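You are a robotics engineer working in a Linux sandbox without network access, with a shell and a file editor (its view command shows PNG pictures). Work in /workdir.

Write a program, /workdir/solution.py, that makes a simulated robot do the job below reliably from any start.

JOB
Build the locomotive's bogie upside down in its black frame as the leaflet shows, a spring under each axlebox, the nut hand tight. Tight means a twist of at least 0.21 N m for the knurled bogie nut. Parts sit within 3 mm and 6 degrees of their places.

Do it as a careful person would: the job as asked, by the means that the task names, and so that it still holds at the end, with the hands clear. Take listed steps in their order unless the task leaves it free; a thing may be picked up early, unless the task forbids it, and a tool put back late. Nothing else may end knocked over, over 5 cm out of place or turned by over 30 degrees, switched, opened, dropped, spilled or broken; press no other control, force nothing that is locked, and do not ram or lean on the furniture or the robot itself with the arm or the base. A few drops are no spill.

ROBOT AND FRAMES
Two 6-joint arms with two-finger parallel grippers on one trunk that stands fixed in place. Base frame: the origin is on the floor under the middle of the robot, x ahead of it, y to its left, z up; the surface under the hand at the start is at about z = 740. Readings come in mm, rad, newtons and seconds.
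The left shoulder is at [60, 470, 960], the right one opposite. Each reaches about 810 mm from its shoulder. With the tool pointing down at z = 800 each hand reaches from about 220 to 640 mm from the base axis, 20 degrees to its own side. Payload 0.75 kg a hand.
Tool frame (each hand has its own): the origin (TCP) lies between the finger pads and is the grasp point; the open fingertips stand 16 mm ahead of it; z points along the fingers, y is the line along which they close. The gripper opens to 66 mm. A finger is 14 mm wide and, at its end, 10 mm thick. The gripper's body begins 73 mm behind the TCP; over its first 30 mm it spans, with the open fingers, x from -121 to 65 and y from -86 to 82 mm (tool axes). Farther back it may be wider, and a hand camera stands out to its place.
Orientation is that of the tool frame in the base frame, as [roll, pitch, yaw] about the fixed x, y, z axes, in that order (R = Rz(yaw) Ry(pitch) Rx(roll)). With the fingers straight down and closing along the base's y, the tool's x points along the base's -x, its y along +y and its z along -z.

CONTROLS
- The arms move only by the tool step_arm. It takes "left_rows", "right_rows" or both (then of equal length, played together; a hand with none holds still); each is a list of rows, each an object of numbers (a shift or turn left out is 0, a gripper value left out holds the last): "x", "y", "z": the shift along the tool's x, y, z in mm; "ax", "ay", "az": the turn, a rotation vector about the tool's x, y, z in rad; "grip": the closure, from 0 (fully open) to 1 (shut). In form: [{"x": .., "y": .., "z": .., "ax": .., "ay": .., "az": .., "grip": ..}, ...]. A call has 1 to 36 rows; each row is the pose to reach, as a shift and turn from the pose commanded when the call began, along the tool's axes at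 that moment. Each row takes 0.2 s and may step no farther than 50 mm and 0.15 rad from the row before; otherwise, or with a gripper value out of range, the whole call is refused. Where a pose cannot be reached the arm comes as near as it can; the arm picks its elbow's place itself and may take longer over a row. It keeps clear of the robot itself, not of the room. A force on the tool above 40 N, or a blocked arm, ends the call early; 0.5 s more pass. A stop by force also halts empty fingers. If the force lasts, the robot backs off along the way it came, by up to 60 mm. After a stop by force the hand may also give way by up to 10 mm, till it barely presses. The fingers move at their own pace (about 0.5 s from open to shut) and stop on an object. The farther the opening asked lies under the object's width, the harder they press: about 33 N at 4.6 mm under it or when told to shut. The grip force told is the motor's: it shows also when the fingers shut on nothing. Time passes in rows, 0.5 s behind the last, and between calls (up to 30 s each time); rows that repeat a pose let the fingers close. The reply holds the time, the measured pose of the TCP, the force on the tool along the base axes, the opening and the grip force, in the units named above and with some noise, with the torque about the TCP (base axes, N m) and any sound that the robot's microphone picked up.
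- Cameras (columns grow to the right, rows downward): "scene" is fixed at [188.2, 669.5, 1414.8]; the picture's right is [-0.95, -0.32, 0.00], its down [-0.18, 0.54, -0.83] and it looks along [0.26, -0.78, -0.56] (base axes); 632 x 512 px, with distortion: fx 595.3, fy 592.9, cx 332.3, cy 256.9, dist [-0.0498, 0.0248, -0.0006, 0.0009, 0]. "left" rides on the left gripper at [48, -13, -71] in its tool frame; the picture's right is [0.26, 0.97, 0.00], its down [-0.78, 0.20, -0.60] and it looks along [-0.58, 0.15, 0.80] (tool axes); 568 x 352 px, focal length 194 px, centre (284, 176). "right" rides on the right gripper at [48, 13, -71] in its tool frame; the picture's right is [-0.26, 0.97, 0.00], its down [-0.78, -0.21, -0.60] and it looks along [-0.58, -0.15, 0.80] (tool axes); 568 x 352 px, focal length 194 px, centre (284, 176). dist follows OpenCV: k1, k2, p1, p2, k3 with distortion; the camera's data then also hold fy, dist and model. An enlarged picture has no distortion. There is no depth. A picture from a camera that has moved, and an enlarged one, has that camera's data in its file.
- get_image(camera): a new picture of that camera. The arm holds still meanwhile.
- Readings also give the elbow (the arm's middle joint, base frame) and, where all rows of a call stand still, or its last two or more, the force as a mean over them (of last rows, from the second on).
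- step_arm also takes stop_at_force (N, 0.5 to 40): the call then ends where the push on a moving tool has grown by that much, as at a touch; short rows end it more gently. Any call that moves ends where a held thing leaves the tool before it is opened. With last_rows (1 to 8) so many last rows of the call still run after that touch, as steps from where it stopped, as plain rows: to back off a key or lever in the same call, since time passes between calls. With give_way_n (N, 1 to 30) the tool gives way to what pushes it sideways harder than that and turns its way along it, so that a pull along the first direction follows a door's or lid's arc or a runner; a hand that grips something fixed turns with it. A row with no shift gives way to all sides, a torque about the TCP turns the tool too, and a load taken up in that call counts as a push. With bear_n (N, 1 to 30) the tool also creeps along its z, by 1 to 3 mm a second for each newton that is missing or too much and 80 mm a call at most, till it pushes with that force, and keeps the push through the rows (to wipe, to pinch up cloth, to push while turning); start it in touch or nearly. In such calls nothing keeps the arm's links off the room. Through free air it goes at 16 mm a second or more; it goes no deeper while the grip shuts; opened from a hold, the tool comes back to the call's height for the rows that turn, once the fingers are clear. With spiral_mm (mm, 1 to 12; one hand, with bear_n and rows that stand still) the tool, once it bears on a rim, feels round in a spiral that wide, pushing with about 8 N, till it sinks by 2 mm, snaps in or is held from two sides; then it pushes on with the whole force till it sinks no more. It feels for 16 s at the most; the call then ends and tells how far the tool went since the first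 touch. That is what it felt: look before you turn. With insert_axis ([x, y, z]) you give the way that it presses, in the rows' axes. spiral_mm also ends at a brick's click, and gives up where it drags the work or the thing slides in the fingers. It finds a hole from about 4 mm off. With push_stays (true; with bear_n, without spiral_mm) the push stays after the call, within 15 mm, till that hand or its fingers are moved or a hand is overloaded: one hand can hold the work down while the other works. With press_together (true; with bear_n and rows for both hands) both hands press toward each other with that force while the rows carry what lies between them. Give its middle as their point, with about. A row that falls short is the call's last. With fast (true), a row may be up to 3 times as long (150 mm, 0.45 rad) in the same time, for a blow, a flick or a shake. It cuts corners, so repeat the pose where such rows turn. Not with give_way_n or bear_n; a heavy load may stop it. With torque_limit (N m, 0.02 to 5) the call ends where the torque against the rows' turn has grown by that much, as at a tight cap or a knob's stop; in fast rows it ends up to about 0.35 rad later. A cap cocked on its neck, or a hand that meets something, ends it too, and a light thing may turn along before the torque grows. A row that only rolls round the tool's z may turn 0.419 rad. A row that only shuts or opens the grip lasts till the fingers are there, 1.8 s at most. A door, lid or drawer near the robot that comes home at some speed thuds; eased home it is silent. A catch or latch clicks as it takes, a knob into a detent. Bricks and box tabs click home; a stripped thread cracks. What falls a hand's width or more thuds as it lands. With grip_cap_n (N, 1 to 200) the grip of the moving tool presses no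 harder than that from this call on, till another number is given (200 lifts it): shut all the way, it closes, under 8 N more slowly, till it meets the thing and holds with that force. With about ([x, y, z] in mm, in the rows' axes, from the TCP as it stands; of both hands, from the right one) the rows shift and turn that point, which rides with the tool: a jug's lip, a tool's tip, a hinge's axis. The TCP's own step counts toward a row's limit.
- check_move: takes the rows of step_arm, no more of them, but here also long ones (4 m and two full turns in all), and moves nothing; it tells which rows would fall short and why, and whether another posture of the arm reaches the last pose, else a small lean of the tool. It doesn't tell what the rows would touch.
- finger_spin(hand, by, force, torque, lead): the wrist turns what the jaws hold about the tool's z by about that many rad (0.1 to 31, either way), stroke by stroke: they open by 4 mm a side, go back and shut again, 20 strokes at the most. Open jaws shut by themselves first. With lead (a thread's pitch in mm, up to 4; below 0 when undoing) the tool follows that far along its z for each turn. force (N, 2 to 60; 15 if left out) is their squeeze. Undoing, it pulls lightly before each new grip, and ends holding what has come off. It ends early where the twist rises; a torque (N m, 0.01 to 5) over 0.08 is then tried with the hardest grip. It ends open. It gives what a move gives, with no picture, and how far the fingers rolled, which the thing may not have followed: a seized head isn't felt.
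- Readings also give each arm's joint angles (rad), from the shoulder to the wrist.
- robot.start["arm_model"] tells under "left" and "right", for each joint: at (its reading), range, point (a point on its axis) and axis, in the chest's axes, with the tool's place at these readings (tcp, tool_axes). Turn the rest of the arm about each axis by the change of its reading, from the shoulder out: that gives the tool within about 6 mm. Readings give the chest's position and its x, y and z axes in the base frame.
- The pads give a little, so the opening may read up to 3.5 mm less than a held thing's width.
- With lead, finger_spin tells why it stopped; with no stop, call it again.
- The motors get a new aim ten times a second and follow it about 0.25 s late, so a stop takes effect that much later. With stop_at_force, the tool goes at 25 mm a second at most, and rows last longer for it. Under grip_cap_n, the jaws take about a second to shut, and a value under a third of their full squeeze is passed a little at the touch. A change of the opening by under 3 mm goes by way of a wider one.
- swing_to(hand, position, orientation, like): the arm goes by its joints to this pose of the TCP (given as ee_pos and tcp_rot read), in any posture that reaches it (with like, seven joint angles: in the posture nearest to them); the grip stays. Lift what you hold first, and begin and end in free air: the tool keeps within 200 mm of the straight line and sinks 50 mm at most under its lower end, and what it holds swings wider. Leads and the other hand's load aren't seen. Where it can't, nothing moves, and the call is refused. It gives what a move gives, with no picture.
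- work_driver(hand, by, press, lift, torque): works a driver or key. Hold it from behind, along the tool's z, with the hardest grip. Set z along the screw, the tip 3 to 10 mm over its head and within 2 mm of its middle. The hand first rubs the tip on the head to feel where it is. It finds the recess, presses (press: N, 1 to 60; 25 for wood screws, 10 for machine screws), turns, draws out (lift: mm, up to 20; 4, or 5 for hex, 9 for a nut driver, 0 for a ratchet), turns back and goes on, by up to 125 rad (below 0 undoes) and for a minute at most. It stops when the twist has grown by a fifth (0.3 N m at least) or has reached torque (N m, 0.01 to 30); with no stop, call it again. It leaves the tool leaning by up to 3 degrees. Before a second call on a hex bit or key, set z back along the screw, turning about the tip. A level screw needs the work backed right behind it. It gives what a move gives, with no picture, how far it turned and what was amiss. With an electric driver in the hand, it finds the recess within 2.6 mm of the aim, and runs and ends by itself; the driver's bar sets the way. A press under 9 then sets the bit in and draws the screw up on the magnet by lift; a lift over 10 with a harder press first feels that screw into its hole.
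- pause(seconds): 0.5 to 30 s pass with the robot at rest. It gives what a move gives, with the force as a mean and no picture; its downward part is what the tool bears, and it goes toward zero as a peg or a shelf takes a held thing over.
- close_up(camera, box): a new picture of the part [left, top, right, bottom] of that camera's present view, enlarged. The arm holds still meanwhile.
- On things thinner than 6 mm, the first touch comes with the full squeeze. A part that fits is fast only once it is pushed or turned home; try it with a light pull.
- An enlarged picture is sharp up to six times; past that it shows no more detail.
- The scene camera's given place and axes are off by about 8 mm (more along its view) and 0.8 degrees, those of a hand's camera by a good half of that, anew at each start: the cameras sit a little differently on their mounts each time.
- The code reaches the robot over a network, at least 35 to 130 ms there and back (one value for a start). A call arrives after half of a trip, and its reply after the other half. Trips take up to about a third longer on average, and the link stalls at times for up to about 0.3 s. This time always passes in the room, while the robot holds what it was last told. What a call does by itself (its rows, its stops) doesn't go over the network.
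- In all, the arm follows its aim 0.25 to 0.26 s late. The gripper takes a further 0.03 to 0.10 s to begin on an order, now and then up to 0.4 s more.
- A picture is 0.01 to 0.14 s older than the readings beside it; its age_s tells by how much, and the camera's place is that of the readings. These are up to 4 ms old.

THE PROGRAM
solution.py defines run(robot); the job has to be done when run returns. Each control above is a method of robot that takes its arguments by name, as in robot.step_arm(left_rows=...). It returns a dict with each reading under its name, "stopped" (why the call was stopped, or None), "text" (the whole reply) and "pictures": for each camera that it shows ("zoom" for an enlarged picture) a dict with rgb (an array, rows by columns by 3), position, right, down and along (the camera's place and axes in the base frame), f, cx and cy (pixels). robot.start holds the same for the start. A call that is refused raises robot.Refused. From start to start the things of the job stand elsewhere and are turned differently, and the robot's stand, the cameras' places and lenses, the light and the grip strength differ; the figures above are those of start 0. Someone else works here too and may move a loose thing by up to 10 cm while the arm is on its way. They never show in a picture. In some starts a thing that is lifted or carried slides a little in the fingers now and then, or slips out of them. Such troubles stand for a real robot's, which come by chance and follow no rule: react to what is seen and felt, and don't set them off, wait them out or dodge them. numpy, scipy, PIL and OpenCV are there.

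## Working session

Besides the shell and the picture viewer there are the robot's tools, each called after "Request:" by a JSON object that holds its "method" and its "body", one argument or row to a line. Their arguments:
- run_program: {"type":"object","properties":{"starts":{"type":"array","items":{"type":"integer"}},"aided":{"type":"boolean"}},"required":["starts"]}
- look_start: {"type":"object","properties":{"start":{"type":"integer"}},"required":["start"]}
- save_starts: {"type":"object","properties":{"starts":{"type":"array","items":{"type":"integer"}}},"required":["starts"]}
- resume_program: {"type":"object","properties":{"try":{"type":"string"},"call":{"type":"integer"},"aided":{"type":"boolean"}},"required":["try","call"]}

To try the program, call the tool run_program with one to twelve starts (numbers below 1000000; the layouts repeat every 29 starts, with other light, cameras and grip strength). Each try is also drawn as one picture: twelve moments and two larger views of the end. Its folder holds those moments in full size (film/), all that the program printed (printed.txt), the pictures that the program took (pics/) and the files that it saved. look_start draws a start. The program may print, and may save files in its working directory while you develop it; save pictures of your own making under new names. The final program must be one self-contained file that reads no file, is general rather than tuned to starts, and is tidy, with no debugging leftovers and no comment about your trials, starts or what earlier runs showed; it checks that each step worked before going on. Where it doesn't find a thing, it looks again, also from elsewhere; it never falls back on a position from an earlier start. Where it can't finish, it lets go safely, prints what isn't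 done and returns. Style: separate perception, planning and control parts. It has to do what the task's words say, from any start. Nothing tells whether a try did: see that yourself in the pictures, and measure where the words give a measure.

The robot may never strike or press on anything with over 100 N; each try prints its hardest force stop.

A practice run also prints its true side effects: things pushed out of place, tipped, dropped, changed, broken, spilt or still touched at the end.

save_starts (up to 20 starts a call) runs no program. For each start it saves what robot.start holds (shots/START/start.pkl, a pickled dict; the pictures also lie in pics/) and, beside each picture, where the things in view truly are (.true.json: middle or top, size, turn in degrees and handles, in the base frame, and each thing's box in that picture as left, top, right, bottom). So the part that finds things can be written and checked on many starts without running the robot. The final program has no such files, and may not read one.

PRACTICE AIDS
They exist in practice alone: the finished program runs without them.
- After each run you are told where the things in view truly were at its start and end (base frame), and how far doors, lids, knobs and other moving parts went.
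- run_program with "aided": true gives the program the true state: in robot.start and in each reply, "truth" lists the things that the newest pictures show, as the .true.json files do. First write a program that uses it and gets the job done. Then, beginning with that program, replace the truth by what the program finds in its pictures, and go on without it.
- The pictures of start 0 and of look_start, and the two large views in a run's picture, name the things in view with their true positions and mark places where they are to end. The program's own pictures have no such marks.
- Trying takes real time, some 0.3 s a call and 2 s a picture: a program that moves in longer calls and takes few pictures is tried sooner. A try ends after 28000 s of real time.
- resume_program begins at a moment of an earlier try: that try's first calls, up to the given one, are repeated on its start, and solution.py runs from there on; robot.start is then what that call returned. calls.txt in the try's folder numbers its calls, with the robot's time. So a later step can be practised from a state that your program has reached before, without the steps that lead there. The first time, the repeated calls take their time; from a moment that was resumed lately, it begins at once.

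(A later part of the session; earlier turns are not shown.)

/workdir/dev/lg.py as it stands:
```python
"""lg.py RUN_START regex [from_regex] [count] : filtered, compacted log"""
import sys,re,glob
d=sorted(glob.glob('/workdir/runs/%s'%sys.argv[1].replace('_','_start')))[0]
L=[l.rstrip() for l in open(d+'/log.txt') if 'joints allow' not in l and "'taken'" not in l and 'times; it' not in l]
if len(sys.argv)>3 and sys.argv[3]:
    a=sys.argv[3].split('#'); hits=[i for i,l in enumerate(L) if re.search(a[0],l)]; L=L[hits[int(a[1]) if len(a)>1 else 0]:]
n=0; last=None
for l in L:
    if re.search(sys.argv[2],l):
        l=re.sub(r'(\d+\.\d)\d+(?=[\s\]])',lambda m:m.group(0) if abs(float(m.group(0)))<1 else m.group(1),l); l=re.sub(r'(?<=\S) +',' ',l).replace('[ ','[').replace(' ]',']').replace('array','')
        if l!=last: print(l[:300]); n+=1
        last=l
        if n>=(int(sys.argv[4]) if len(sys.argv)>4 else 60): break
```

```bash
cd /workdir && python3 dev/lg.py 039_10 'stroke|  nut|!!' 'nut' 40 | cut -c1-190 | tail -24; for r in 039_10 043_1 043_6 043_0 043_4; do python3 dev/lg.py $r 'SEATED (wheel|keep|washer|nut)' | cut -c1-110; done
```

```text
  !! 923 step_arm stopped in row 18 (right hand): the torque grew by the amount asked; the co {}
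  SEATED wheel set 0.65 563 [-0.21 0.93 -2.8 0.39 -0. 0.4] true [475.4 -344.9 784.] tilt 34 in frame [-60.3 -1
  SEATED wheel set 0.74 520 [0. 0.03 -2.5 0.16 0. -1.1] true [594.3 -360.3 784.] tilt 11 in frame [59.5 0.29 4
  SEATED keep plate 0.8 839 [-0.25 -0.09 -1.5 -0.51 0.57 0.12] true [535.3 -353.1 796.] tilt 0 in frame [0.14 
  SEATED washer 0.86 131 [-0.32 -0.08 -1.2 -0.63 -0.13 -0.] true [534.3 -352.1 802.] tilt 0 in frame [-0.99 -0
  SEATED nut 0.95 142 [0.04 0.16 -1.6 -0.04 -0.72 -0.] true [535.3 -352.1 813.] tilt 0 in frame [0. -0. 73.]
  SEATED wheel set 0.71 582 [-0.85 0.11 -2.1 0.06 0.14 0.05] true [569.3 -247.1 784.] tilt 56 in frame [-60.3 
  SEATED wheel set 0.7 557 [1.4 -0.43 -2.9 -0.14 -0.32 0.3] true [522.6 -357.1 784.] tilt 11 in frame [59.0 2.
  SEATED keep plate 0.88 538 [-1.5 1.0 1.4 -0.23 -0.25 -0.28] true [545.4 -301.6 796.] tilt 0 in frame [-0.9 -
  SEATED washer 0.89 190 [-0.32 -0.11 2.1 -1.6 -1.7 -0.01] true [545.5 -302.6 802.] tilt 0 in frame [0.44 -0.9
  SEATED wheel set 0.65 517 [-0.67 -0.26 -4.5 3.8 0.64 -0.99] true [423.4 -255.3 782.] tilt 33 in frame [58.6 
  SEATED wheel set 0.51 535 [-0.42 1.0 -3.2 1.7 0.29 -0.86] true [423.4 -255.3 782.] tilt 33 in frame [58.6 -1
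  SEATED wheel set 0.67 573 [-0.15 -1. -1.8 -0.22 -0.04 0.23] true [305.3 -274.4 784.] tilt 33 in frame [-61. 
  SEATED keep plate 0.83 611 [0.58 -0.52 1.3 -0.2 0.17 -0.05] true [365.4 -263.9 796.] tilt 0 in frame [0. 0. 
  SEATED washer 0.91 196 [-0.37 -0.17 1.1 -0.98 1.6 -0.01] true [366.4 -262.9 802.] tilt 0 in frame [0. 0. 62.
  SEATED nut 0.97 142 [-0.09 -0.27 -1.8 -0.69 0.08 0.] true [365.4 -262.9 813.] tilt 0 in frame [0. 0. 73.]
```

```bash
cd /workdir; wc -l src/*.py
```

```text
   236 src/a_geom.py
   188 src/b_shapes.py
   204 src/c_vision.py
   101 src/d_calib.py
   366 src/d_scene.py
   145 src/d_stock.py
   104 src/e_kin.py
   174 src/f_room.py
   389 src/f_task.py
   225 src/g_arm.py
   220 src/h_eyes.py
   338 src/i_job.py
  2690 total
```

```bash
cd /workdir; cat src/i_job.py
```

```text
# ======================================================================================
# Control: the job
# ======================================================================================

STROKE = 2.6
SEATED = {SPRING: 0.4, AXLEBOX: 0.42, WHEEL_SET: 0.45, KEEP_PLATE: 0.55, WASHER: 0.6, NUT: 0.6}
FEELING_ROUND = [(0, 0), (0, 0), (1.5, 0), (-1.5, 0), (0, 1.5), (0, -1.5)]


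class Job(Bench):
    """Builds the bogie step by step, looking before and after each."""

    def __init__(self, robot):
        super().__init__(robot)
        self.seats, self.planner = seats_in_order(), None

    def build(self):
        self.get_to_know()
        self.planner = Planner(self.stock, self.left, self.right)
        self.assemble()

    def assemble(self):
        for seat in self.seats:
            checkpoint(self)  # DEV
            self.fill(seat)

    def fill(self, seat):
        for _ in range(12):
            if seat.part:
                return
            try:
                self.work_on(seat)
            except Trouble as trouble:
                log("TROUBLE", trouble)  # DEV
                checkpoint(self, "trouble")  # DEV
                self.recover()
        if not seat.part:
            raise Trouble(f"the {seat.kind.name} could not be fitted")

    def work_on(self, seat):
        """Make one move that brings a part to the seat or nearer to it."""
        move = self.choose(seat)
        if self.pick_up(move):
            if move.seat:
                self.insert(move)
            else:
                self.put_down(move)

    def choose(self, seat):
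        stock = self.stock
        if FRAME in stock.missing() or not any(part.kind is seat.kind for part in stock.loose()):
            self.search(lambda: {FRAME, seat.kind} & set(stock.missing()), None)
        if FRAME in stock.missing():
            raise Trouble("the frame was not found")
        parts = sorted((part for part in stock.loose() if part.kind is seat.kind),
                       key=lambda part: norm(part.middle - self.right.chain.shoulder) + 100 * len(part.failed_picks))
        moves = itertools.chain([self.planner.making_room()] if seat.kind is WHEEL_SET else (),
                                (self.planner.plan(part, seat)[0] for part in parts),
                                (self.planner.unblocking(part, seat) for part in parts))
        move = next(filter(None, moves), None)
        if not move:
            raise Trouble(f"no {seat.kind.name} can be reached")
        log("PLAN", move.part.kind.name, move.arm.side, "seat" if move.seat else "table", "askew" * move.askew, move.start[:3, 3], move.goal[:3, 3], "cost %.2f" % move.cost, "lean", np.degrees(lean_of(np.array([move.pick, move.goal @ move.grasp]))), move.width, move.opening, move.release, inverse(move.grasp)[:3, 3], "t", move.arm.reply["time_s"], "cpu", cpu())  # DEV
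        return move

    # ---- taking ----

    def lose(self, part):
        """Forget the part's place, and search for it from there."""
        log("LOST", part.kind.name, part.middle)  # DEV
        self.stock.parts.remove(part)
        self.search(lambda: part.kind in self.stock.missing(), part.middle)

    def sight(self, arm, part):
        """Look at the part from where the hand is; tells whether it is there."""
        view = arm.look(part.surroundings)
        fit = self.stock.refit(part, view)
        log("  sight", fit.score, fit.flat, fit.pose[:3, 3], fit.pose[:3, 3] - part.middle, truth_near(part, self))  # DEV
        note_fit(view, part.kind, fit)  # DEV
        seen = fit.score > SURE[part.kind] - 0.07
        if seen:
            part.pose = fit.pose
        return seen

    def pick_up(self, move):
        """Take the part as planned; tells whether that could be done."""
        arm, part, kind = move.arm, move.part, move.part.kind
        arm.open_to(min(OPENING, move.opening + 12))
        self.travel(arm, arm.chain.within_reach(hover_over(kind, move.pick)))
        if not self.sight(arm, part):
            if not (self.face([arm], part.middle, 170, without=part) and self.sight(arm, part)):
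                self.lose(part)
                return False
            self.travel(arm, arm.chain.within_reach(hover_over(kind, move.pick)))
        if not self.planner.adapt(move):
            return False
        arm.open_to(move.opening)
        arm.follow([arm.chain.within_reach(tool) for tool in
                    line(arm.tool, backed(move.pick, APPROACH)) + line(backed(move.pick, APPROACH), backed(move.pick, 9))])
        above = arm.ease(move.pick[:3, 3], aside=0.9, stride=5.0)
        arm.open_to(0)
        log("  grip", above, arm.gap, move.width, difference(arm.tool, move.pick) * np.r_[1, 1, 1, 57, 57, 57])  # DEV
        if not move.is_held():
            part.failed_picks.append(move.pick)
            arm.open_to(move.opening)
            arm.go_straight(backed(arm.tool, APPROACH))
            return False
        off = inverse(move.start) @ arm.tool
        move.grasp = shifted(move.grasp, (off[:3, 3] - move.grasp[:3, 3]) @ move.grasp[:3, [0, 2]] @ move.grasp[:3, [0, 2]].T)
        self.move = move
        arm.bear(kind.weight)
        if kind in LARGE:
            arm.heave(10)
        else:
            arm.go_straight(raised(arm.tool, 12), 40)
        return True

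    def check_hold(self, move):
        """Look at the part in the hand and note how it is held."""
        arm, part = move.arm, move.part
        self.feel_hold(move)
        view = arm.look(part.box)
        fit = fit_held(part.kind, view, move.grasp)
        log("  held", fit.score, fit.count, difference(inverse(view.tool) @ fit.pose, inverse(move.grasp)) * np.r_[1, 1, 1, 57, 57, 57], truth_held(part, self, view, fit))  # DEV
        note_fit(view, part.kind, fit)  # DEV
        if fit.score > 0.4:
            part.pose, move.grasp = fit.pose, inverse(fit.pose) @ view.tool
        return view

    def let_go(self, move):
        arm = move.arm
        arm.bear(0.0)
        move.part.pose, self.move = arm.tool @ inverse(move.grasp), None
        arm.open_to(move.release)

    def put_down(self, move):
        arm, part = move.arm, move.part
        self.travel(arm, raised(move.goal @ move.grasp, 25))
        if not move.askew:
            self.check_hold(move)
        goal = move.goal @ move.grasp
        goal = raised(goal, max(0.0, 0.8 - self.stock.room().height(goal[None], move.release)[0]))
        arm.go_straight(raised(goal, 9))
        arm.ease(goal[:3, 3], aside=3.0, above=0.7, stride=4.5)
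        self.let_go(move)
        part.pose, part.failed_picks = levelled(part.kind, part.pose), []
        part.pose = raised(part.pose, -self.stock.ground.float_of(*part.body))
        arm.go_straight(raised(backed(arm.tool, 10), 14), 50)

    # ---- fitting ----

    def sight_frame(self, arm, *zoomed):
        """Look at the frame from where the hand is; tells whether it is there."""
        view = arm.look()
        fit = self.stock.refit_frame([view, *zoomed])
        log("  frame", fit.score, fit.count, difference(fit.pose, self.stock.frame.pose) * np.r_[1, 1, 1, 57, 57, 57], "z", fit.pose[2, 3])  # DEV
        note_fit(view, FRAME, fit)  # DEV
        seen = fit.score > SURE[FRAME] - 0.12 and fit.count > 120
        if seen:
            self.stock.move_frame(fit.pose)
        return seen

    def find_frame(self, arm):
        """Look for the frame from higher up, and then from other sides."""
        stock, eyes = self.stock, []
        self.travel(arm, arm.chain.within_reach(raised(arm.tool, TABLE + 240 - arm.tool[2, 3])))
        for _ in range(4):
            view = arm.look()
            fit = stock.refit_frame([view])
            if fit.score < SURE[FRAME]:
                fit = stock.hunt_frame(view)
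            log("  hunt", fit.score, fit.count, difference(fit.pose, stock.frame.pose) * np.r_[1, 1, 1, 57, 57, 57])  # DEV
            note_fit(view, FRAME, fit)  # DEV
            if fit.score > SURE[FRAME] and fit.count > 300:
                return stock.move_frame(fit.pose)
            eyes.append(view.eye)
            self.face([arm], stock.frame.middle, 330, shunned=eyes)
        raise Trouble("the frame was not found")

    def reach_frame(self, move):
        """Bring the part high over its seat; if the frame has moved much, plan the placing anew."""
        arm, stock, before = move.arm, self.stock, self.stock.frame.pose
        in_frame = inverse(before) @ move.goal
        self.travel(arm, arm.chain.within_reach(raised(move.goal @ move.grasp, move.seat.clear + 34 - move.seat.drop)))
        if not self.sight_frame(arm):
            self.find_frame(arm)
        if norm(difference(stock.frame.pose, before) * (1, 1, 1, 100, 100, 100)) > 15:
            anew = self.planner.into_frame(move.part, move.start, move.seat, held=move)
            if not anew:
                raise Trouble(f"the {move.part.kind.name} needs another grasp")
            in_frame, move.release = inverse(stock.frame.pose) @ anew.goal, anew.release
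        return raised(in_frame, -move.seat.drop)

    def line_up(self, move, in_frame):
        """Hold the part over its seat, by the pictures; returns the tool's pose with the part seated."""
        arm, seat = move.arm, move.seat
        for _ in range(5):
            hover = arm.chain.within_reach(raised(self.stock.frame.pose @ in_frame @ move.grasp, seat.clear + 9))
            if norm(difference(hover, arm.tool)[:2]) > 12:
                self.travel(arm, hover)
            else:
                arm.go_straight(hover)
            if not self.sight_frame(arm, self.check_hold(move)):
                self.find_frame(arm)
                continue
            goal = self.stock.frame.pose @ in_frame @ move.grasp
            off = difference(raised(goal, seat.clear + 9), arm.tool)
            if norm(off[:3]) < 4.5 and norm(off[3:]) < rad(1.8):
                return goal
        raise Trouble(f"the {move.part.kind.name} could not be lined up")

    def lower(self, arm, goal, seat):
        """Take the part down to its seat; tells whether nothing barred the way."""
        point = goal[:3, 3]
        if arm.tool[2, 3] - point[2] > seat.entry + 16:
            arm.go_straight(raised(goal, seat.entry + 11), 40)
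        arm.ease(point + (seat.entry + 3) * EZ, aside=0.5, above=1.5)
        height = max(seat.entry - 5.5, seat.drop)
        if arm.ease(point + height * EZ, aside=2.0, above=1.2, stride=4.5) > 2.5:
            return False
        while height > seat.drop + 8:
            height -= 7
            arm.go_straight(raised(goal, height), GENTLE, trust=0.2)
            if arm.tool[2, 3] - point[2] > height + 4.5:
                return False
        return arm.ease(point + (seat.drop + 0.3) * EZ, aside=2.5, stride=4.5) < 2.8

    def insert(self, move):
        arm, part, seat = move.arm, move.part, move.seat
        in_frame = self.reach_frame(move)
        for x, y in FEELING_ROUND:
            goal = shifted(self.line_up(move, in_frame), self.stock.frame.pose[:3, :3] @ (x, y, 0))
            if self.lower(arm, goal, seat):
                break
            log("  BARRED", arm.tool[2, 3] - goal[2, 3])  # DEV
            arm.go_straight(raised(arm.tool, goal[2, 3] + seat.clear + 9 - arm.tool[2, 3]), 40)
        else:
            raise Trouble(f"the {part.kind.name} does not go in")
        if part.kind is NUT:
            checkpoint(self, "nut")  # DEV
            self.screw_on(move)
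        self.let_go(move)
        arm.go_straight(raised(arm.tool, seat.clear + 12), 50)
        self.inspect(arm, part, seat)

    def inspect(self, arm, part, seat):
        """Look, from three sides if need be, whether the part sits in its seat; if not, it stays loose."""
        stock, eyes, fits = self.stock, [], []
        arm.open_to(45)
        for _ in range(3):
            part.pose = stock.frame.pose @ seat.pose
            self.face([arm], part.middle, 150 if part.kind in SMALL else 200, without=part, shunned=eyes)
            if not self.sight_frame(arm):
                self.find_frame(arm)
                continue
            part.pose = stock.frame.pose @ seat.pose
            view = arm.look(part.box)
            fit = stock.fit_seated(part, view)
            off = difference(fit.pose, part.pose)
            log("  SEATED", part.kind.name, fit.score, fit.count, off * np.r_[1, 1, 1, 57, 57, 57], truth_near(part, self))  # DEV
            note_fit(view, part.kind, fit)  # DEV
            if fit.score > SEATED[part.kind] and norm(off[:2]) < 3 and abs(off[2]) < 3.5 and norm(off[3:]) < rad(6 if part.kind in SMALL else 3.5):
                seat.part, part.seat = part, seat
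                return
            eyes.append(view.eye)
            fits.append(fit)
        log("  UNSEATED")  # DEV
        best = max(fits, key=lambda fit: fit.score, default=None)
        if best and best.score > SEATED[part.kind]:
            part.pose = best.pose
        else:
            self.lose(part)

    def grip_anew(self, move):
        """Open, turn the wrist back, and close on the nut where it now is."""
        arm, nut = move.arm, move.part
        self.feel_hold(move)
        arm.open_to(max(move.release, move.width + 7))
        arm.roll(-STROKE - arm.read[5])
        fit = self.stock.fit_seated(nut, arm.look(nut.box))
        log("  nut", fit.score, fit.pose[:3, 3] - nut.middle, apply(inverse(self.stock.frame.pose), fit.pose[:3, 3]), truth_near(nut, self))  # DEV
        middle = fit.pose[:3, 3] if fit.score > SEATED[NUT] else nut.middle
        arm.ease(middle + norm(move.grasp[:3, 3]) * EZ, aside=0.6, above=1.2)
        arm.open_to(0)

    def screw_on(self, move):
        """Run the nut down with strokes of the wrist, till it has twice withstood a slow, hard twist."""
        arm, stops = move.arm, 0
        twist = float(np.clip(0.0135 * arm.reply[arm.side + "_grip_force"], 0.24, 0.33))
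        move.grasp = pose(move.grasp[2, 3] * EZ, move.grasp[:3, :3])
        for _ in range(24):
            try:
                if stops:
                    arm.roll(1.05, 0.03, torque_limit=twist)
                else:
                    arm.roll(STROKE - arm.read[5], 0.25, torque_limit=0.18)
                stops = 0
            except Stopped as stop:
                stops = stops + 1 if "torque" in str(stop) else 0
            log("  stroke", stops, twist, arm.read[5], arm.reply[arm.side + "_torque"])  # DEV
            if stops == 3:
                return
            self.grip_anew(move)
        raise Trouble("the nut does not get tight")

    # ---- when things go wrong ----

    def recover(self):
        """Get the hand free after trouble: put down what it holds, or search for what it has lost."""
        move = self.move
        if move and move.is_held():
            move.arm.go_straight(raised(move.arm.tool, 25), 40)
            aside = self.planner.setting_aside(move)
            if aside:
                self.move = aside
                return self.put_down(aside)
        self.move = None
        for arm in (self.left, self.right):
            if arm.tool[2, 3] < TABLE + 150:
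                arm.open_to(arm.gap + 8)
                arm.go_straight(raised(backed(arm.tool, 10), 20), 50)
        if move:
            move.part.pose = move.arm.tool @ inverse(move.grasp)
            self.lose(move.part)


def run(robot):
    job = Job(robot)
    try:
        if job.planner: job.assemble(); raise Trouble("(resumed to the end)")  # DEV
        job.build()
    except Trouble as trouble:
        print("Not done:", trouble)
        log("END", trouble)  # DEV
        return  # DEV
    for arm in (job.right, job.left):
        job.park(arm)
```

```bash
cd /workdir; cat src/f_task.py
```

```text
# ======================================================================================
# Planning: how to take a part, and where to put it
# ======================================================================================

def contacts(a, b, across=(0 * EX,)):
    return np.vstack([np.linspace(a, b, 11) + shift for shift in across])


def holds_of(kind):
    """The ways to pinch the kind: middle, closing axis, width, where the pads touch it (from the
    middle), the share of that to be covered, the depths in the hand to try, and a cost."""
    end_ring = circle(1.0, 12)
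    if kind is SPRING:
        return [(0 * EZ, EY, 11.7, contacts(-6.5 * EZ, 6.5 * EZ), 0.6, (10, 11.5, 13, 14, 15), 0),
                (0 * EZ, EZ, 14.0, 5 * end_ring, 0.6, (10, 12, 14), 0.3)]
    if kind is AXLEBOX:
        upright = (-10 * EZ, 10 * EZ)
        return [(0 * EZ, EY, 18.6, contacts(*upright, (-5 * EX, 0 * EX, 5 * EX)), 0.5, (8, 11, 14, 17, 20), 0),
                (0 * EZ, EX, 30.0, contacts(*upright, (-8 * EY, 8 * EY)), 0.25, (7, 10, 13, 16, 19), 0.3)] + [
                (0 * EZ, side * EZ, 22.0, contacts(-8 * EY, 8 * EY, (-7 * EX, 7 * EX)), 0.3, (9, 12), 1.5) for side in (1, -1)]
    if kind is WASHER:
        return [(0 * EZ, EY, 22.6, contacts(-1.5 * EZ, 1.5 * EZ), 0.9, (11, 12.3, 13.6, 14.6), 0)]
    if kind is NUT:
        return [(3 * EZ, EY, 27.8, contacts(-5.5 * EZ, 5.5 * EZ), 0.85, (5, 8, 10, 12, 14), 0)] + [
            (0 * EZ, side * EZ, 18.0, 7 * end_ring, 0.5, (6, 9, 12), 0.3) for side in (1, -1)]
    if kind is WHEEL_SET:
        return [(z * EZ, EY, 13.0, contacts(-4 * EZ, 4 * EZ), 0.6, (6,), 0.06 * abs(z)) for z in (0, 7)] + [
            (vec(31, 0, 47.5), side * EZ, 11.0, contacts(-4 * EX, 4 * EX), 0.6, (2,), 3.0) for side in (1, -1)]
    if kind is KEEP_PLATE:
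        return [(y * EY, EX, 44.0, contacts(-3.5 * EZ, 3.5 * EZ), 0.9, (8, 10.5, 13), 0.04 * abs(y)) for y in (0, 8, -8)] + [
            (vec(x, 30, -2.3), side * EY, 12.0, contacts(-4 * EX, 4 * EX), 0.6, (9, 12, 14.5), 1 + 0.02 * abs(x))
            for x in (-45, -35, 35, 45) for side in (1, -1)]
    return [(30 * EY + 42 * EZ + x * EX, side * EY, 11.8, contacts(-4 * EZ, 4 * EZ), 0.6, (4,), 0)
            for x in (-20, 20) for side in (1, -1)]


@functools.lru_cache(maxsize=None)
def grasps_of(kind):
    """All grasps of the kind: the tool's poses in the part's axes, the widths and the costs."""
    tools, widths, costs = [], [], []
    for middle, closing, width, touched, wanted, depths, cost in holds_of(kind):
        first = unit(np.cross(closing, EX if abs(closing[0]) < 0.5 else EY))
        for angle in np.radians(np.arange(0, 360, 7.5)):
            along = turn(angle * closing) @ first
            axes = np.c_[np.cross(closing, along), closing, along]
            for aside, depth in itertools.product((0, 2.5, -2.5, 4.5, -4.5, 6.5, -6.5) if kind in SMALL else (0,), depths):
                x, _, z = (touched @ axes + (aside, 0, depth)).T
                covered = np.clip(np.minimum(7 - np.abs(x), TIP - z) / 4, 0, 1).mean() / wanted
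                if covered > 0.2:
                    tools.append(pose(middle - axes @ (aside, 0, depth), axes))
                    widths.append(width)
                    costs.append(cost + 0.06 * abs(aside) + 0.01 * depth + 3 * max(0.0, 1 - covered) ** 2)
    tools = (kind.twins[:, None] @ np.array(tools)).reshape(-1, 4, 4)
    distinct = np.unique(tools[:, :3].reshape(-1, 12).round(2) + 0.0, axis=0, return_index=True)[1]
    return tools[distinct], np.take(widths, distinct, mode="wrap"), np.take(costs, distinct, mode="wrap")


def skewed_grasps(kind, place):
    """Grasps that meet the lying part askew. They will do to bring it nearer, but not to turn or fit it."""
    grasps, widths, costs = grasps_of(kind)
    up, skews = kind.rest_of(place)[1], np.radians((-30, -20, -10, 10, 20, 30))
    level = np.abs(grasps[:, :3, 1] @ up) < 0.3
    return (np.concatenate([pose(rotation=turn(skew * up)) @ grasps[level] for skew in skews]),
            np.concatenate([widths[level] + kind.shape.radius * abs(skew) for skew in skews]),
            np.concatenate([costs[level] + 1 + 4 * abs(skew) for skew in skews]))


def squared(kind, place):
    """The same pose, a round part being spun so that its y axis lies level."""
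    if len(kind.twins) == len(TWOFOLD):
        return place
    axis = place[:3, 2]
    level = unit(np.cross(axis, EZ if abs(axis[2]) < 0.999 else EX))
    return pose(place[:3, 3], np.c_[np.cross(level, axis), level, axis])


def aligned(kind, place, like):
    """The same pose, as the twin that is turned least from the other pose."""
    twins = place @ kind.twins
    place = twins[np.einsum("nij,ij->n", twins[:, :3, :3], like[:3, :3]).argmax()]
    if len(kind.twins) == len(TWOFOLD):
        return place
    return pose(place[:3, 3], swing(like[:3, 2], place[:3, 2]) @ like[:3, :3])


def stances(kind, rest):
    """The part's orientations in that rest, but for turns about the vertical."""
    turned = pose(rotation=kind.lying(kind.rests[rest][0], 0)) @ kind.twins
    return turned[np.unique(turned[:, 2, :3].round(3) + 0.0, axis=0, return_index=True)[1]]


def lean_of(tools):
    return np.arccos(np.clip(-tools[..., 2, 2], -1, 1))


def posture_cost(chain, tools, weight=0.0):
    """Prefers an upright hand, joints clear of their limits and an elbow that is well bent."""
    q = chain.joints(tools)
    slack = np.minimum(q - JOINT_LOW, JOINT_HIGH - q).min(-1)
    wrist = tools[..., :2, 3] - HAND * tools[..., :2, 2]
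    possible = (slack > 0.02) & (np.linalg.norm(wrist, axis=-1) > 235) & (wrist[..., 0] > 190)
    cost = 1.5 * lean_of(tools) ** 2 + 3 * np.maximum(0.15 - slack, 0) + 0.02 * np.abs(q[..., 5]) + 0.15 * q[..., 3] ** 2
    cost += (0.4 + 0.1 * weight) * (np.maximum(false_force(q, weight) - 23, 0) / 6) ** 2
    excess = overload(q, weight) + 0.1
    return np.where(possible, cost + (excess > 0) * (0.8 + 0.5 * excess), np.inf)


def crowding(clearance):
    return np.where(clearance > 1.0, 6 / np.maximum(clearance, 1.0) ** 2 - 6 / FAR ** 2, np.inf)


def cheapest(costs, count):
    """The indices of the lowest finite costs."""
    order = np.argsort(costs)[:count]
    return order[np.isfinite(costs[order])]


class Seat:
    """A place in the frame: a part's pose there, and how far above it the part first meets the frame
    (clear) and first has to be in line (entry), and is let go (drop)."""

    def __init__(self, kind, position, clear, entry, drop=0.0):
        self.kind, self.position, self.clear, self.entry, self.drop = kind, vec(*position), clear, entry, drop
        self.yaws = {WHEEL_SET: (90, 270), WASHER: range(0, 360, 45), NUT: range(0, 360, 45)}.get(kind, (0, 180))
        self.pose = pose(position, kind.lying(kind.rests[0][0], rad(self.yaws[0])))
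        self.part = None


def seats_in_order():
    return ([Seat(SPRING, (x, y, 21), 38, 7) for x, y in SLOTS] + [Seat(AXLEBOX, (x, y, 39), 24, 24) for x, y in SLOTS]
            + [Seat(WHEEL_SET, (x, 0, 43.6), 48, 12) for x in (60, -60)]
            + [Seat(KEEP_PLATE, (0, 0, 56), 31, 26), Seat(WASHER, (0, 0, 62), 18, 18, 4.5), Seat(NUT, (0, 0, 73), 14, 14, 7)])


class Move:
    """One pick and place: the tool's pose in the part's axes, and the part's pose where it is let go."""

    def __init__(self, arm, part, start, grasp, width, openings, goal, seat, cost):
        self.arm, self.part, self.start, self.grasp, self.width = arm, part, start, grasp, width
        self.opening, self.release = openings
        self.goal, self.seat, self.cost = goal, seat, cost
        self.askew = False

    @property
    def pick(self):
        return self.start @ self.grasp

    def is_held(self):
        return self.width - 4.5 - 0.55 * self.askew * self.part.kind.shape.radius < self.arm.gap < self.width + 2.5


APPROACH, MOST_LEAN = 18.0, rad(53)


def hover_over(kind, tools):
    return raised(backed(tools, APPROACH), 24 if kind in SMALL else 50)


class Planner:
    """Chooses arm, grasp and placing for the parts, with a stop on the way where one move won't do."""

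    STOP_COST, GOOD_COST, POOR_COST = 1.2, 2.2, 9.2

    def __init__(self, stock, left, right):
        self.stock, self.left, self.right = stock, left, right

    def picks(self, arm, part, start, room, askew):
        """The grasps that the arm reaches above the ground, with their widths and first costs."""
        grasps, widths, costs = skewed_grasps(part.kind, start) if askew else grasps_of(part.kind)
        down = grasps[:, :3, 2] @ start[2, :3] < -math.cos(MOST_LEAN)
        grasps, widths, costs = grasps[down], widths[down], costs[down]
        height = room.height(start @ grasps, widths + 8)
        costs = costs + posture_cost(arm.chain, start @ grasps, part.kind.weight) + 0.2 * np.maximum(3 - height, 0)
        for failed in part.failed_picks:
            costs = costs + 1.5 * (np.einsum("nij,ij->n", (start @ grasps)[:, :3, :3], failed[:3, :3]) > 2.9)
        keep = np.isfinite(costs) & (height > 0.4)
        return grasps[keep], widths[keep], costs[keep]

    def taking(self, arm, kind, tools, widths, room, others):
        """The cost of what stands near each pick, and the opening that leaves most room."""
        openings = np.minimum(widths[:, None] + 2 * vec(7, 4, 2.3), OPENING)
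        clear = np.array([room.clearance(tools, gaps, FINGER_SKIN) for gaps in openings.T])
        opening = openings[np.arange(len(tools)), (clear + 0.05 * openings.T).argmax(0)]
        clear, hover = clear.max(0), hover_over(kind, tools)
        good = np.flatnonzero(clear > 1.0)
        if len(good):
            way = [(room, tools, opening, BODY_SKIN), (room, backed(tools, APPROACH / 2), opening, FINGER_SKIN),
                   (room, backed(tools, APPROACH), opening, slice(None)), (others, raised(tools, 12), widths, FINGER_SKIN)]
            clear[good] = np.min([clear[good]] + [space.clearance(poses[good], gaps[good], skin) for space, poses, gaps, skin in way], 0)
        reached = arm.chain.slack(np.array([hover, raised(tools, 25)])).min(0) > -0.08
        return np.where(reached, crowding(clear), np.inf), opening

    def leaving(self, arm, tools, widths, room, rise):
        """The cost of what stands near each placing, and the opening to let go with."""
        openings = np.minimum(widths[:, None] + 2 * vec(4.5, 2.5), OPENING)
        clear = np.array([room.clearance(tools, gaps, FINGER_SKIN) for gaps in openings.T])
        choice = (clear[0] < np.minimum(clear[1], 3.0)).astype(int)
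        clear = clear[choice, np.arange(len(tools))]
        good = np.flatnonzero(clear > 1.0)
        if len(good):
            clear[good] = np.min([clear[good]] + [room.clearance(tools[good], widths[good])], 0)
        reached = arm.chain.slack(raised(tools, rise)) > 0
        return np.where(reached, crowding(clear) + 0.3 * choice, np.inf), openings[np.arange(len(tools)), choice]

    def settings(self, kind, grasps, widths, rest, seat):
        """The ways to set the grasped part down about the origin: the grasp's index, the part's pose, a cost."""
        ways = stances(kind, rest)
        index, way = np.nonzero(lean_of(ways @ grasps[:, None]) < MOST_LEAN + rad(20))
        places, costs = ways[way], np.zeros(len(index))
        if not len(index):
            return index, places, costs
        if kind.rests[rest][1] == 0:
            closing = (places @ grasps[index])[:, :2, 1]
            places[:, :3, :3] = Rotation.from_euler("z", np.arctan2(*closing.T)[:, None]).as_matrix() @ places[:, :3, :3]
        tools = places @ grasps[index]
        if seat:
            keep = lean_of(tools) < rad(40)
            if kind is NUT:
                keep = (lean_of(tools) < rad(1)) & (np.linalg.norm(tools[:, :2, 3], axis=1) < 0.5)
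            return index[keep], raised(places[keep], seat.drop), 2 * lean_of(tools[keep]) ** 2
        steep = np.flatnonzero((lean_of(tools) > rad(25)) & (np.abs(tools[:, 2, 1]) < 0.05) & (kind in SMALL))
        hinges = unit(np.cross(tools[steep, :3, 2], -EZ))
        for tilt in (rad(10), rad(20)) if len(steep) else ():
            tipped = places[steep]
            tipped[:, :3, :3] = Rotation.from_rotvec(tilt * hinges).as_matrix() @ tipped[:, :3, :3]
            index, places = np.r_[index, index[steep]], np.concatenate([places, tipped])
            costs = np.r_[costs, np.full(len(steep), 12 * tilt ** 2)]
        places = raised(places, -(places[:, 2, :3] @ kind.shape.vertices.T).min(1))
        tools = places @ grasps[index]
        lowest = (hand_points(tools, widths[index] + 9, OUTERMOST)[..., 2] - 2 * SKIN_ROOM[OUTERMOST]).min(1)
        drop = np.maximum(1.0 - lowest, 0)
        keep = (drop < (7 if kind is KEEP_PLATE else 5)) & (lean_of(tools) < MOST_LEAN)
        return index[keep], raised(places, drop)[keep], (costs + 0.4 * drop)[keep]

    def best_move(self, arm, part, start, rest, sites, site_costs, seat=None, held=None, ignoring=(), askew=False):
        """The cheapest move of the part from the start onto one of the sites (level poses), or None.

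        Reach is reckoned for all pairs of grasp and site; the room around them only for the most
        promising ones. With held (a move under way), the grasp is given.
        """
        kind, start = part.kind, squared(part.kind, start)
        others = self.stock.room(part, *ignoring)
        room = others.with_body(kind.shape, start)
        grasps, widths, costs = (held.grasp[None], vec(held.width), vec(0)) if held else self.picks(arm, part, start, room, askew)
        index, places, extra = self.settings(kind, grasps, widths, rest, seat)
        if not len(index) or not len(sites):
            return None
        _, samples, alike = np.unique((places @ grasps[index])[:, :3].reshape(-1, 12).round(1) + 0.0, True, True, axis=0)
        tools, alike = sites @ (places @ grasps[index])[samples, None], alike.ravel()
        placing = posture_cost(arm.chain, tools, kind.weight) + site_costs
        if seat:
            placing += 8 * np.maximum(overload(arm.chain.joints(tools), kind.weight) + 0.1, 0)
        rise = seat.clear + 8 - seat.drop if seat else 25
        opening, release = np.full(len(grasps), held.opening if held else np.nan), np.full(placing.shape, np.nan)
        for effort in itertools.count():
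            picking, unseen = costs[index] + extra, np.isnan(opening[index])
            hoped, checked = picking + placing.min(1)[alike], np.where(np.isnan(release), np.inf, placing)
            known = np.where(unseen, np.inf, picking + checked.min(1)[alike])
            if known.min() <= hoped.min() + 0.05 * effort or effort > 40:
                break
            if unseen[hoped.argmin()]:
                batch = np.unique(index[cheapest(np.where(unseen, hoped, np.inf), 60 + 12 * effort)])
                more, opening[batch] = self.taking(arm, kind, start @ grasps[batch], widths[batch], room, others)
                costs[batch] += more
            else:
                lead = np.full(len(samples), np.inf)
                np.minimum.at(lead, alike[~unseen], picking[~unseen])
                batch = cheapest(np.where(np.isnan(release), lead[:, None] + placing, np.inf).ravel(), 60 + 12 * effort)
                batch = np.unravel_index(batch, placing.shape)
                more, release[batch] = self.leaving(arm, tools[batch], widths[index[samples[batch[0]]]], others, rise)
                placing[batch] += more
        row = known.argmin()
        if np.isinf(known[row]):
            return None
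        chosen, site = index[row], checked[alike[row]].argmin()
        move = Move(arm, part, start, grasps[chosen], widths[chosen], (opening[chosen], release[alike[row], site]),
                    sites[site] @ places[row], seat, known[row] - 0.8 * site_costs[site])
        move.askew = held.askew if held else askew
        return move

    def into_frame(self, part, start, seat, **options):
        sites = np.array([self.stock.frame.pose @ pose(seat.position, rot_z(rad(yaw))) for yaw in seat.yaws])
        return self.best_move(self.right, part, start, 0, sites, np.zeros(len(sites)), seat, **options)

    def free_sites(self, arm, part, rest, away_from=()):
        """Bare level places where the arm may leave the part for the right hand, and their costs."""
        kind, room, spots = part.kind, self.stock.room(part), GRID[4::8, 4::8].reshape(-1, 2)
        reach = {a: np.linalg.norm(spots - a.chain.shoulder[:2], axis=1) for a in (arm, self.right)}
        costs = (np.maximum(reach[self.right] - 555, 0) / 50) ** 2 + (np.maximum(reach[arm] - 570, 0) / 90) ** 2
        costs += np.linalg.norm(spots - part.middle[:2], axis=1) / 500 + 30 / (at(room.ground.room, spots) + 1)
        costs += np.maximum(330 - np.minimum(np.linalg.norm(spots, axis=1), reach[self.right]), 0) / 40
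        costs += 5 * np.maximum(1 - np.linalg.norm(spots - self.stock.frame.middle[:2], axis=1) / (150 + kind.shape.radius), 0)
        for point in away_from:
            costs += 8 * (np.linalg.norm(spots - point[:2], axis=1) < 70 + kind.shape.radius)
        usable = (costs < 12) & (at(room.free, spots) > 14) & (room.ground.beyond_board(spots) < 340)
        spots, costs = np.c_[spots[usable], room.ground.level(spots[usable])], costs[usable]
        outline = apply(stances(kind, rest)[0], skin_of(kind.shape.low, kind.shape.high, 14))
        turns = np.array([rot_z(rad(yaw)) for yaw in range(0, 360, 15)])
        free = at(room.free, spots[:, None, None] + outline @ turns.transpose(0, 2, 1)).min(2)
        costs = costs[:, None] + np.where(free > 7, 12 / np.maximum(free, 1), np.inf)
        sites, site_costs = [], []
        while len(sites) < 110 and np.isfinite(costs).any():
            best = costs.min(1).argmin()
            for yaw in np.flatnonzero(np.isfinite(costs[best])):
                sites.append(pose(spots[best], turns[yaw]))
                site_costs.append(costs[best, yaw])
            costs[np.linalg.norm(spots - spots[best], axis=1) < 45] = np.inf
        return np.array(sites), np.array(site_costs)

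    def onto_table(self, part, start, rest, away_from=(), **options):
        """For each arm that can, its best move of the part to a free place, where it is to lie in that rest."""
        for arm in (self.right, self.left):
            if norm(start[:2, 3] - arm.chain.shoulder[:2]) < 790:
                move = self.best_move(arm, part, start, rest, *self.free_sites(arm, part, rest, away_from), **options)
                if move:
                    yield move

    def plan(self, part, seat, start=None, stops=2, ignoring=()):
        """The first move of the cheapest way into the seat with so many stops at most, and that way's cost."""
        start = part.pose if start is None else start
        best = self.into_frame(part, start, seat, ignoring=ignoring)
        best, cost = (best, best.cost) if best else (None, np.inf)
        lies = part.kind.rest_of(start)[0]
        ways = [(0, 0, False, self.GOOD_COST)] * (stops > 0)
        if stops > 1:
            ways += [(rest, 1, False, self.POOR_COST) for rest in {lies, 1 if lies else 0}]
            ways += [(lies, 1, True, self.POOR_COST)] * (part.kind in SMALL and part.kind.rests[lies][1] > 0)
        for rest, more_stops, askew, good_enough in ways:
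            for move in self.onto_table(part, start, rest, ignoring=ignoring, askew=askew) if cost > good_enough else ():
                if move.cost + self.STOP_COST < cost:
                    onward = self.plan(part, seat, levelled(part.kind, move.goal), more_stops, ignoring)[1]
                    if move.cost + self.STOP_COST + onward < cost:
                        best, cost = move, move.cost + self.STOP_COST + onward
        return best, cost

    def clearing(self, part, away_from):
        """The cheapest move of the part, as it lies, away from the points, or None."""
        moves = self.onto_table(part, part.pose, part.kind.rest_of(part.pose)[0], away_from)
        return min(moves, key=lambda move: move.cost, default=None)

    def unblocking(self, part, seat):
        """A move that takes away a thing that keeps the hand from the part, or None."""
        near = [other for other in self.stock.loose() if other is not part and norm(other.middle - part.middle) < 240]
        near.sort(key=lambda other: norm(other.middle - part.middle) - other.kind.shape.radius)
        wanted, cost = self.plan(part, seat, ignoring=near) if near else (None, np.inf)
        if not wanted:
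            return None
        for other in near[::-1]:
            rest = [thing for thing in near if thing is not other]
            move, its_cost = self.plan(part, seat, ignoring=rest)
            if its_cost < cost + 2:
                near, wanted = rest, move
        hand = [backed(wanted.pick, distance)[:3, 3] for distance in (0, 120)]
        return next(filter(None, (self.clearing(other, hand) for other in near)), None)

    def making_room(self):
        """A move that takes away a part that the wheels would stand over or shut in, or None."""
        frame = self.stock.frame
        for part in self.stock.loose():
            points = np.abs(apply(inverse(frame.pose) @ part.pose, part.kind.shape.vertices)[:, :2])
            if (points - BOGIE_HALF).max(1).min() < (20 if part.kind in SMALL else 4):
                move = self.clearing(part, [frame.middle])
                if move:
                    return move
        return None

    def adapt(self, move):
        """Keep the move's grasp for the part as now seen; tells whether that is still a good one."""
        part = move.part
        start = aligned(part.kind, part.pose, move.start)
        change, move.start = difference(start, move.start), start
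        if norm(change[:3]) > 25 or norm(change[3:]) > rad(25):
            return False
        others = self.stock.room(part)
        room, pick, widths = others.with_body(part.kind.shape, start), move.pick[None], vec(move.width)
        cost, opening = self.taking(move.arm, part.kind, pick, widths, room, others)
        move.opening, height = opening[0], room.height(pick, opening)[0]
        log("  adapt", change * np.r_[1, 1, 1, 57, 57, 57], cost, height)  # DEV
        return np.isfinite(cost[0]) and height > -0.5 and move.arm.chain.slack(move.pick) > 0

    def setting_aside(self, held):
        """A move that puts what the hand holds on a free place, or None."""
        part = held.part
        for rest in range(len(part.kind.rests)):
            move = self.best_move(held.arm, part, held.start, rest, *self.free_sites(held.arm, part, rest), held=held)
            if move:
                return move
        return None
```

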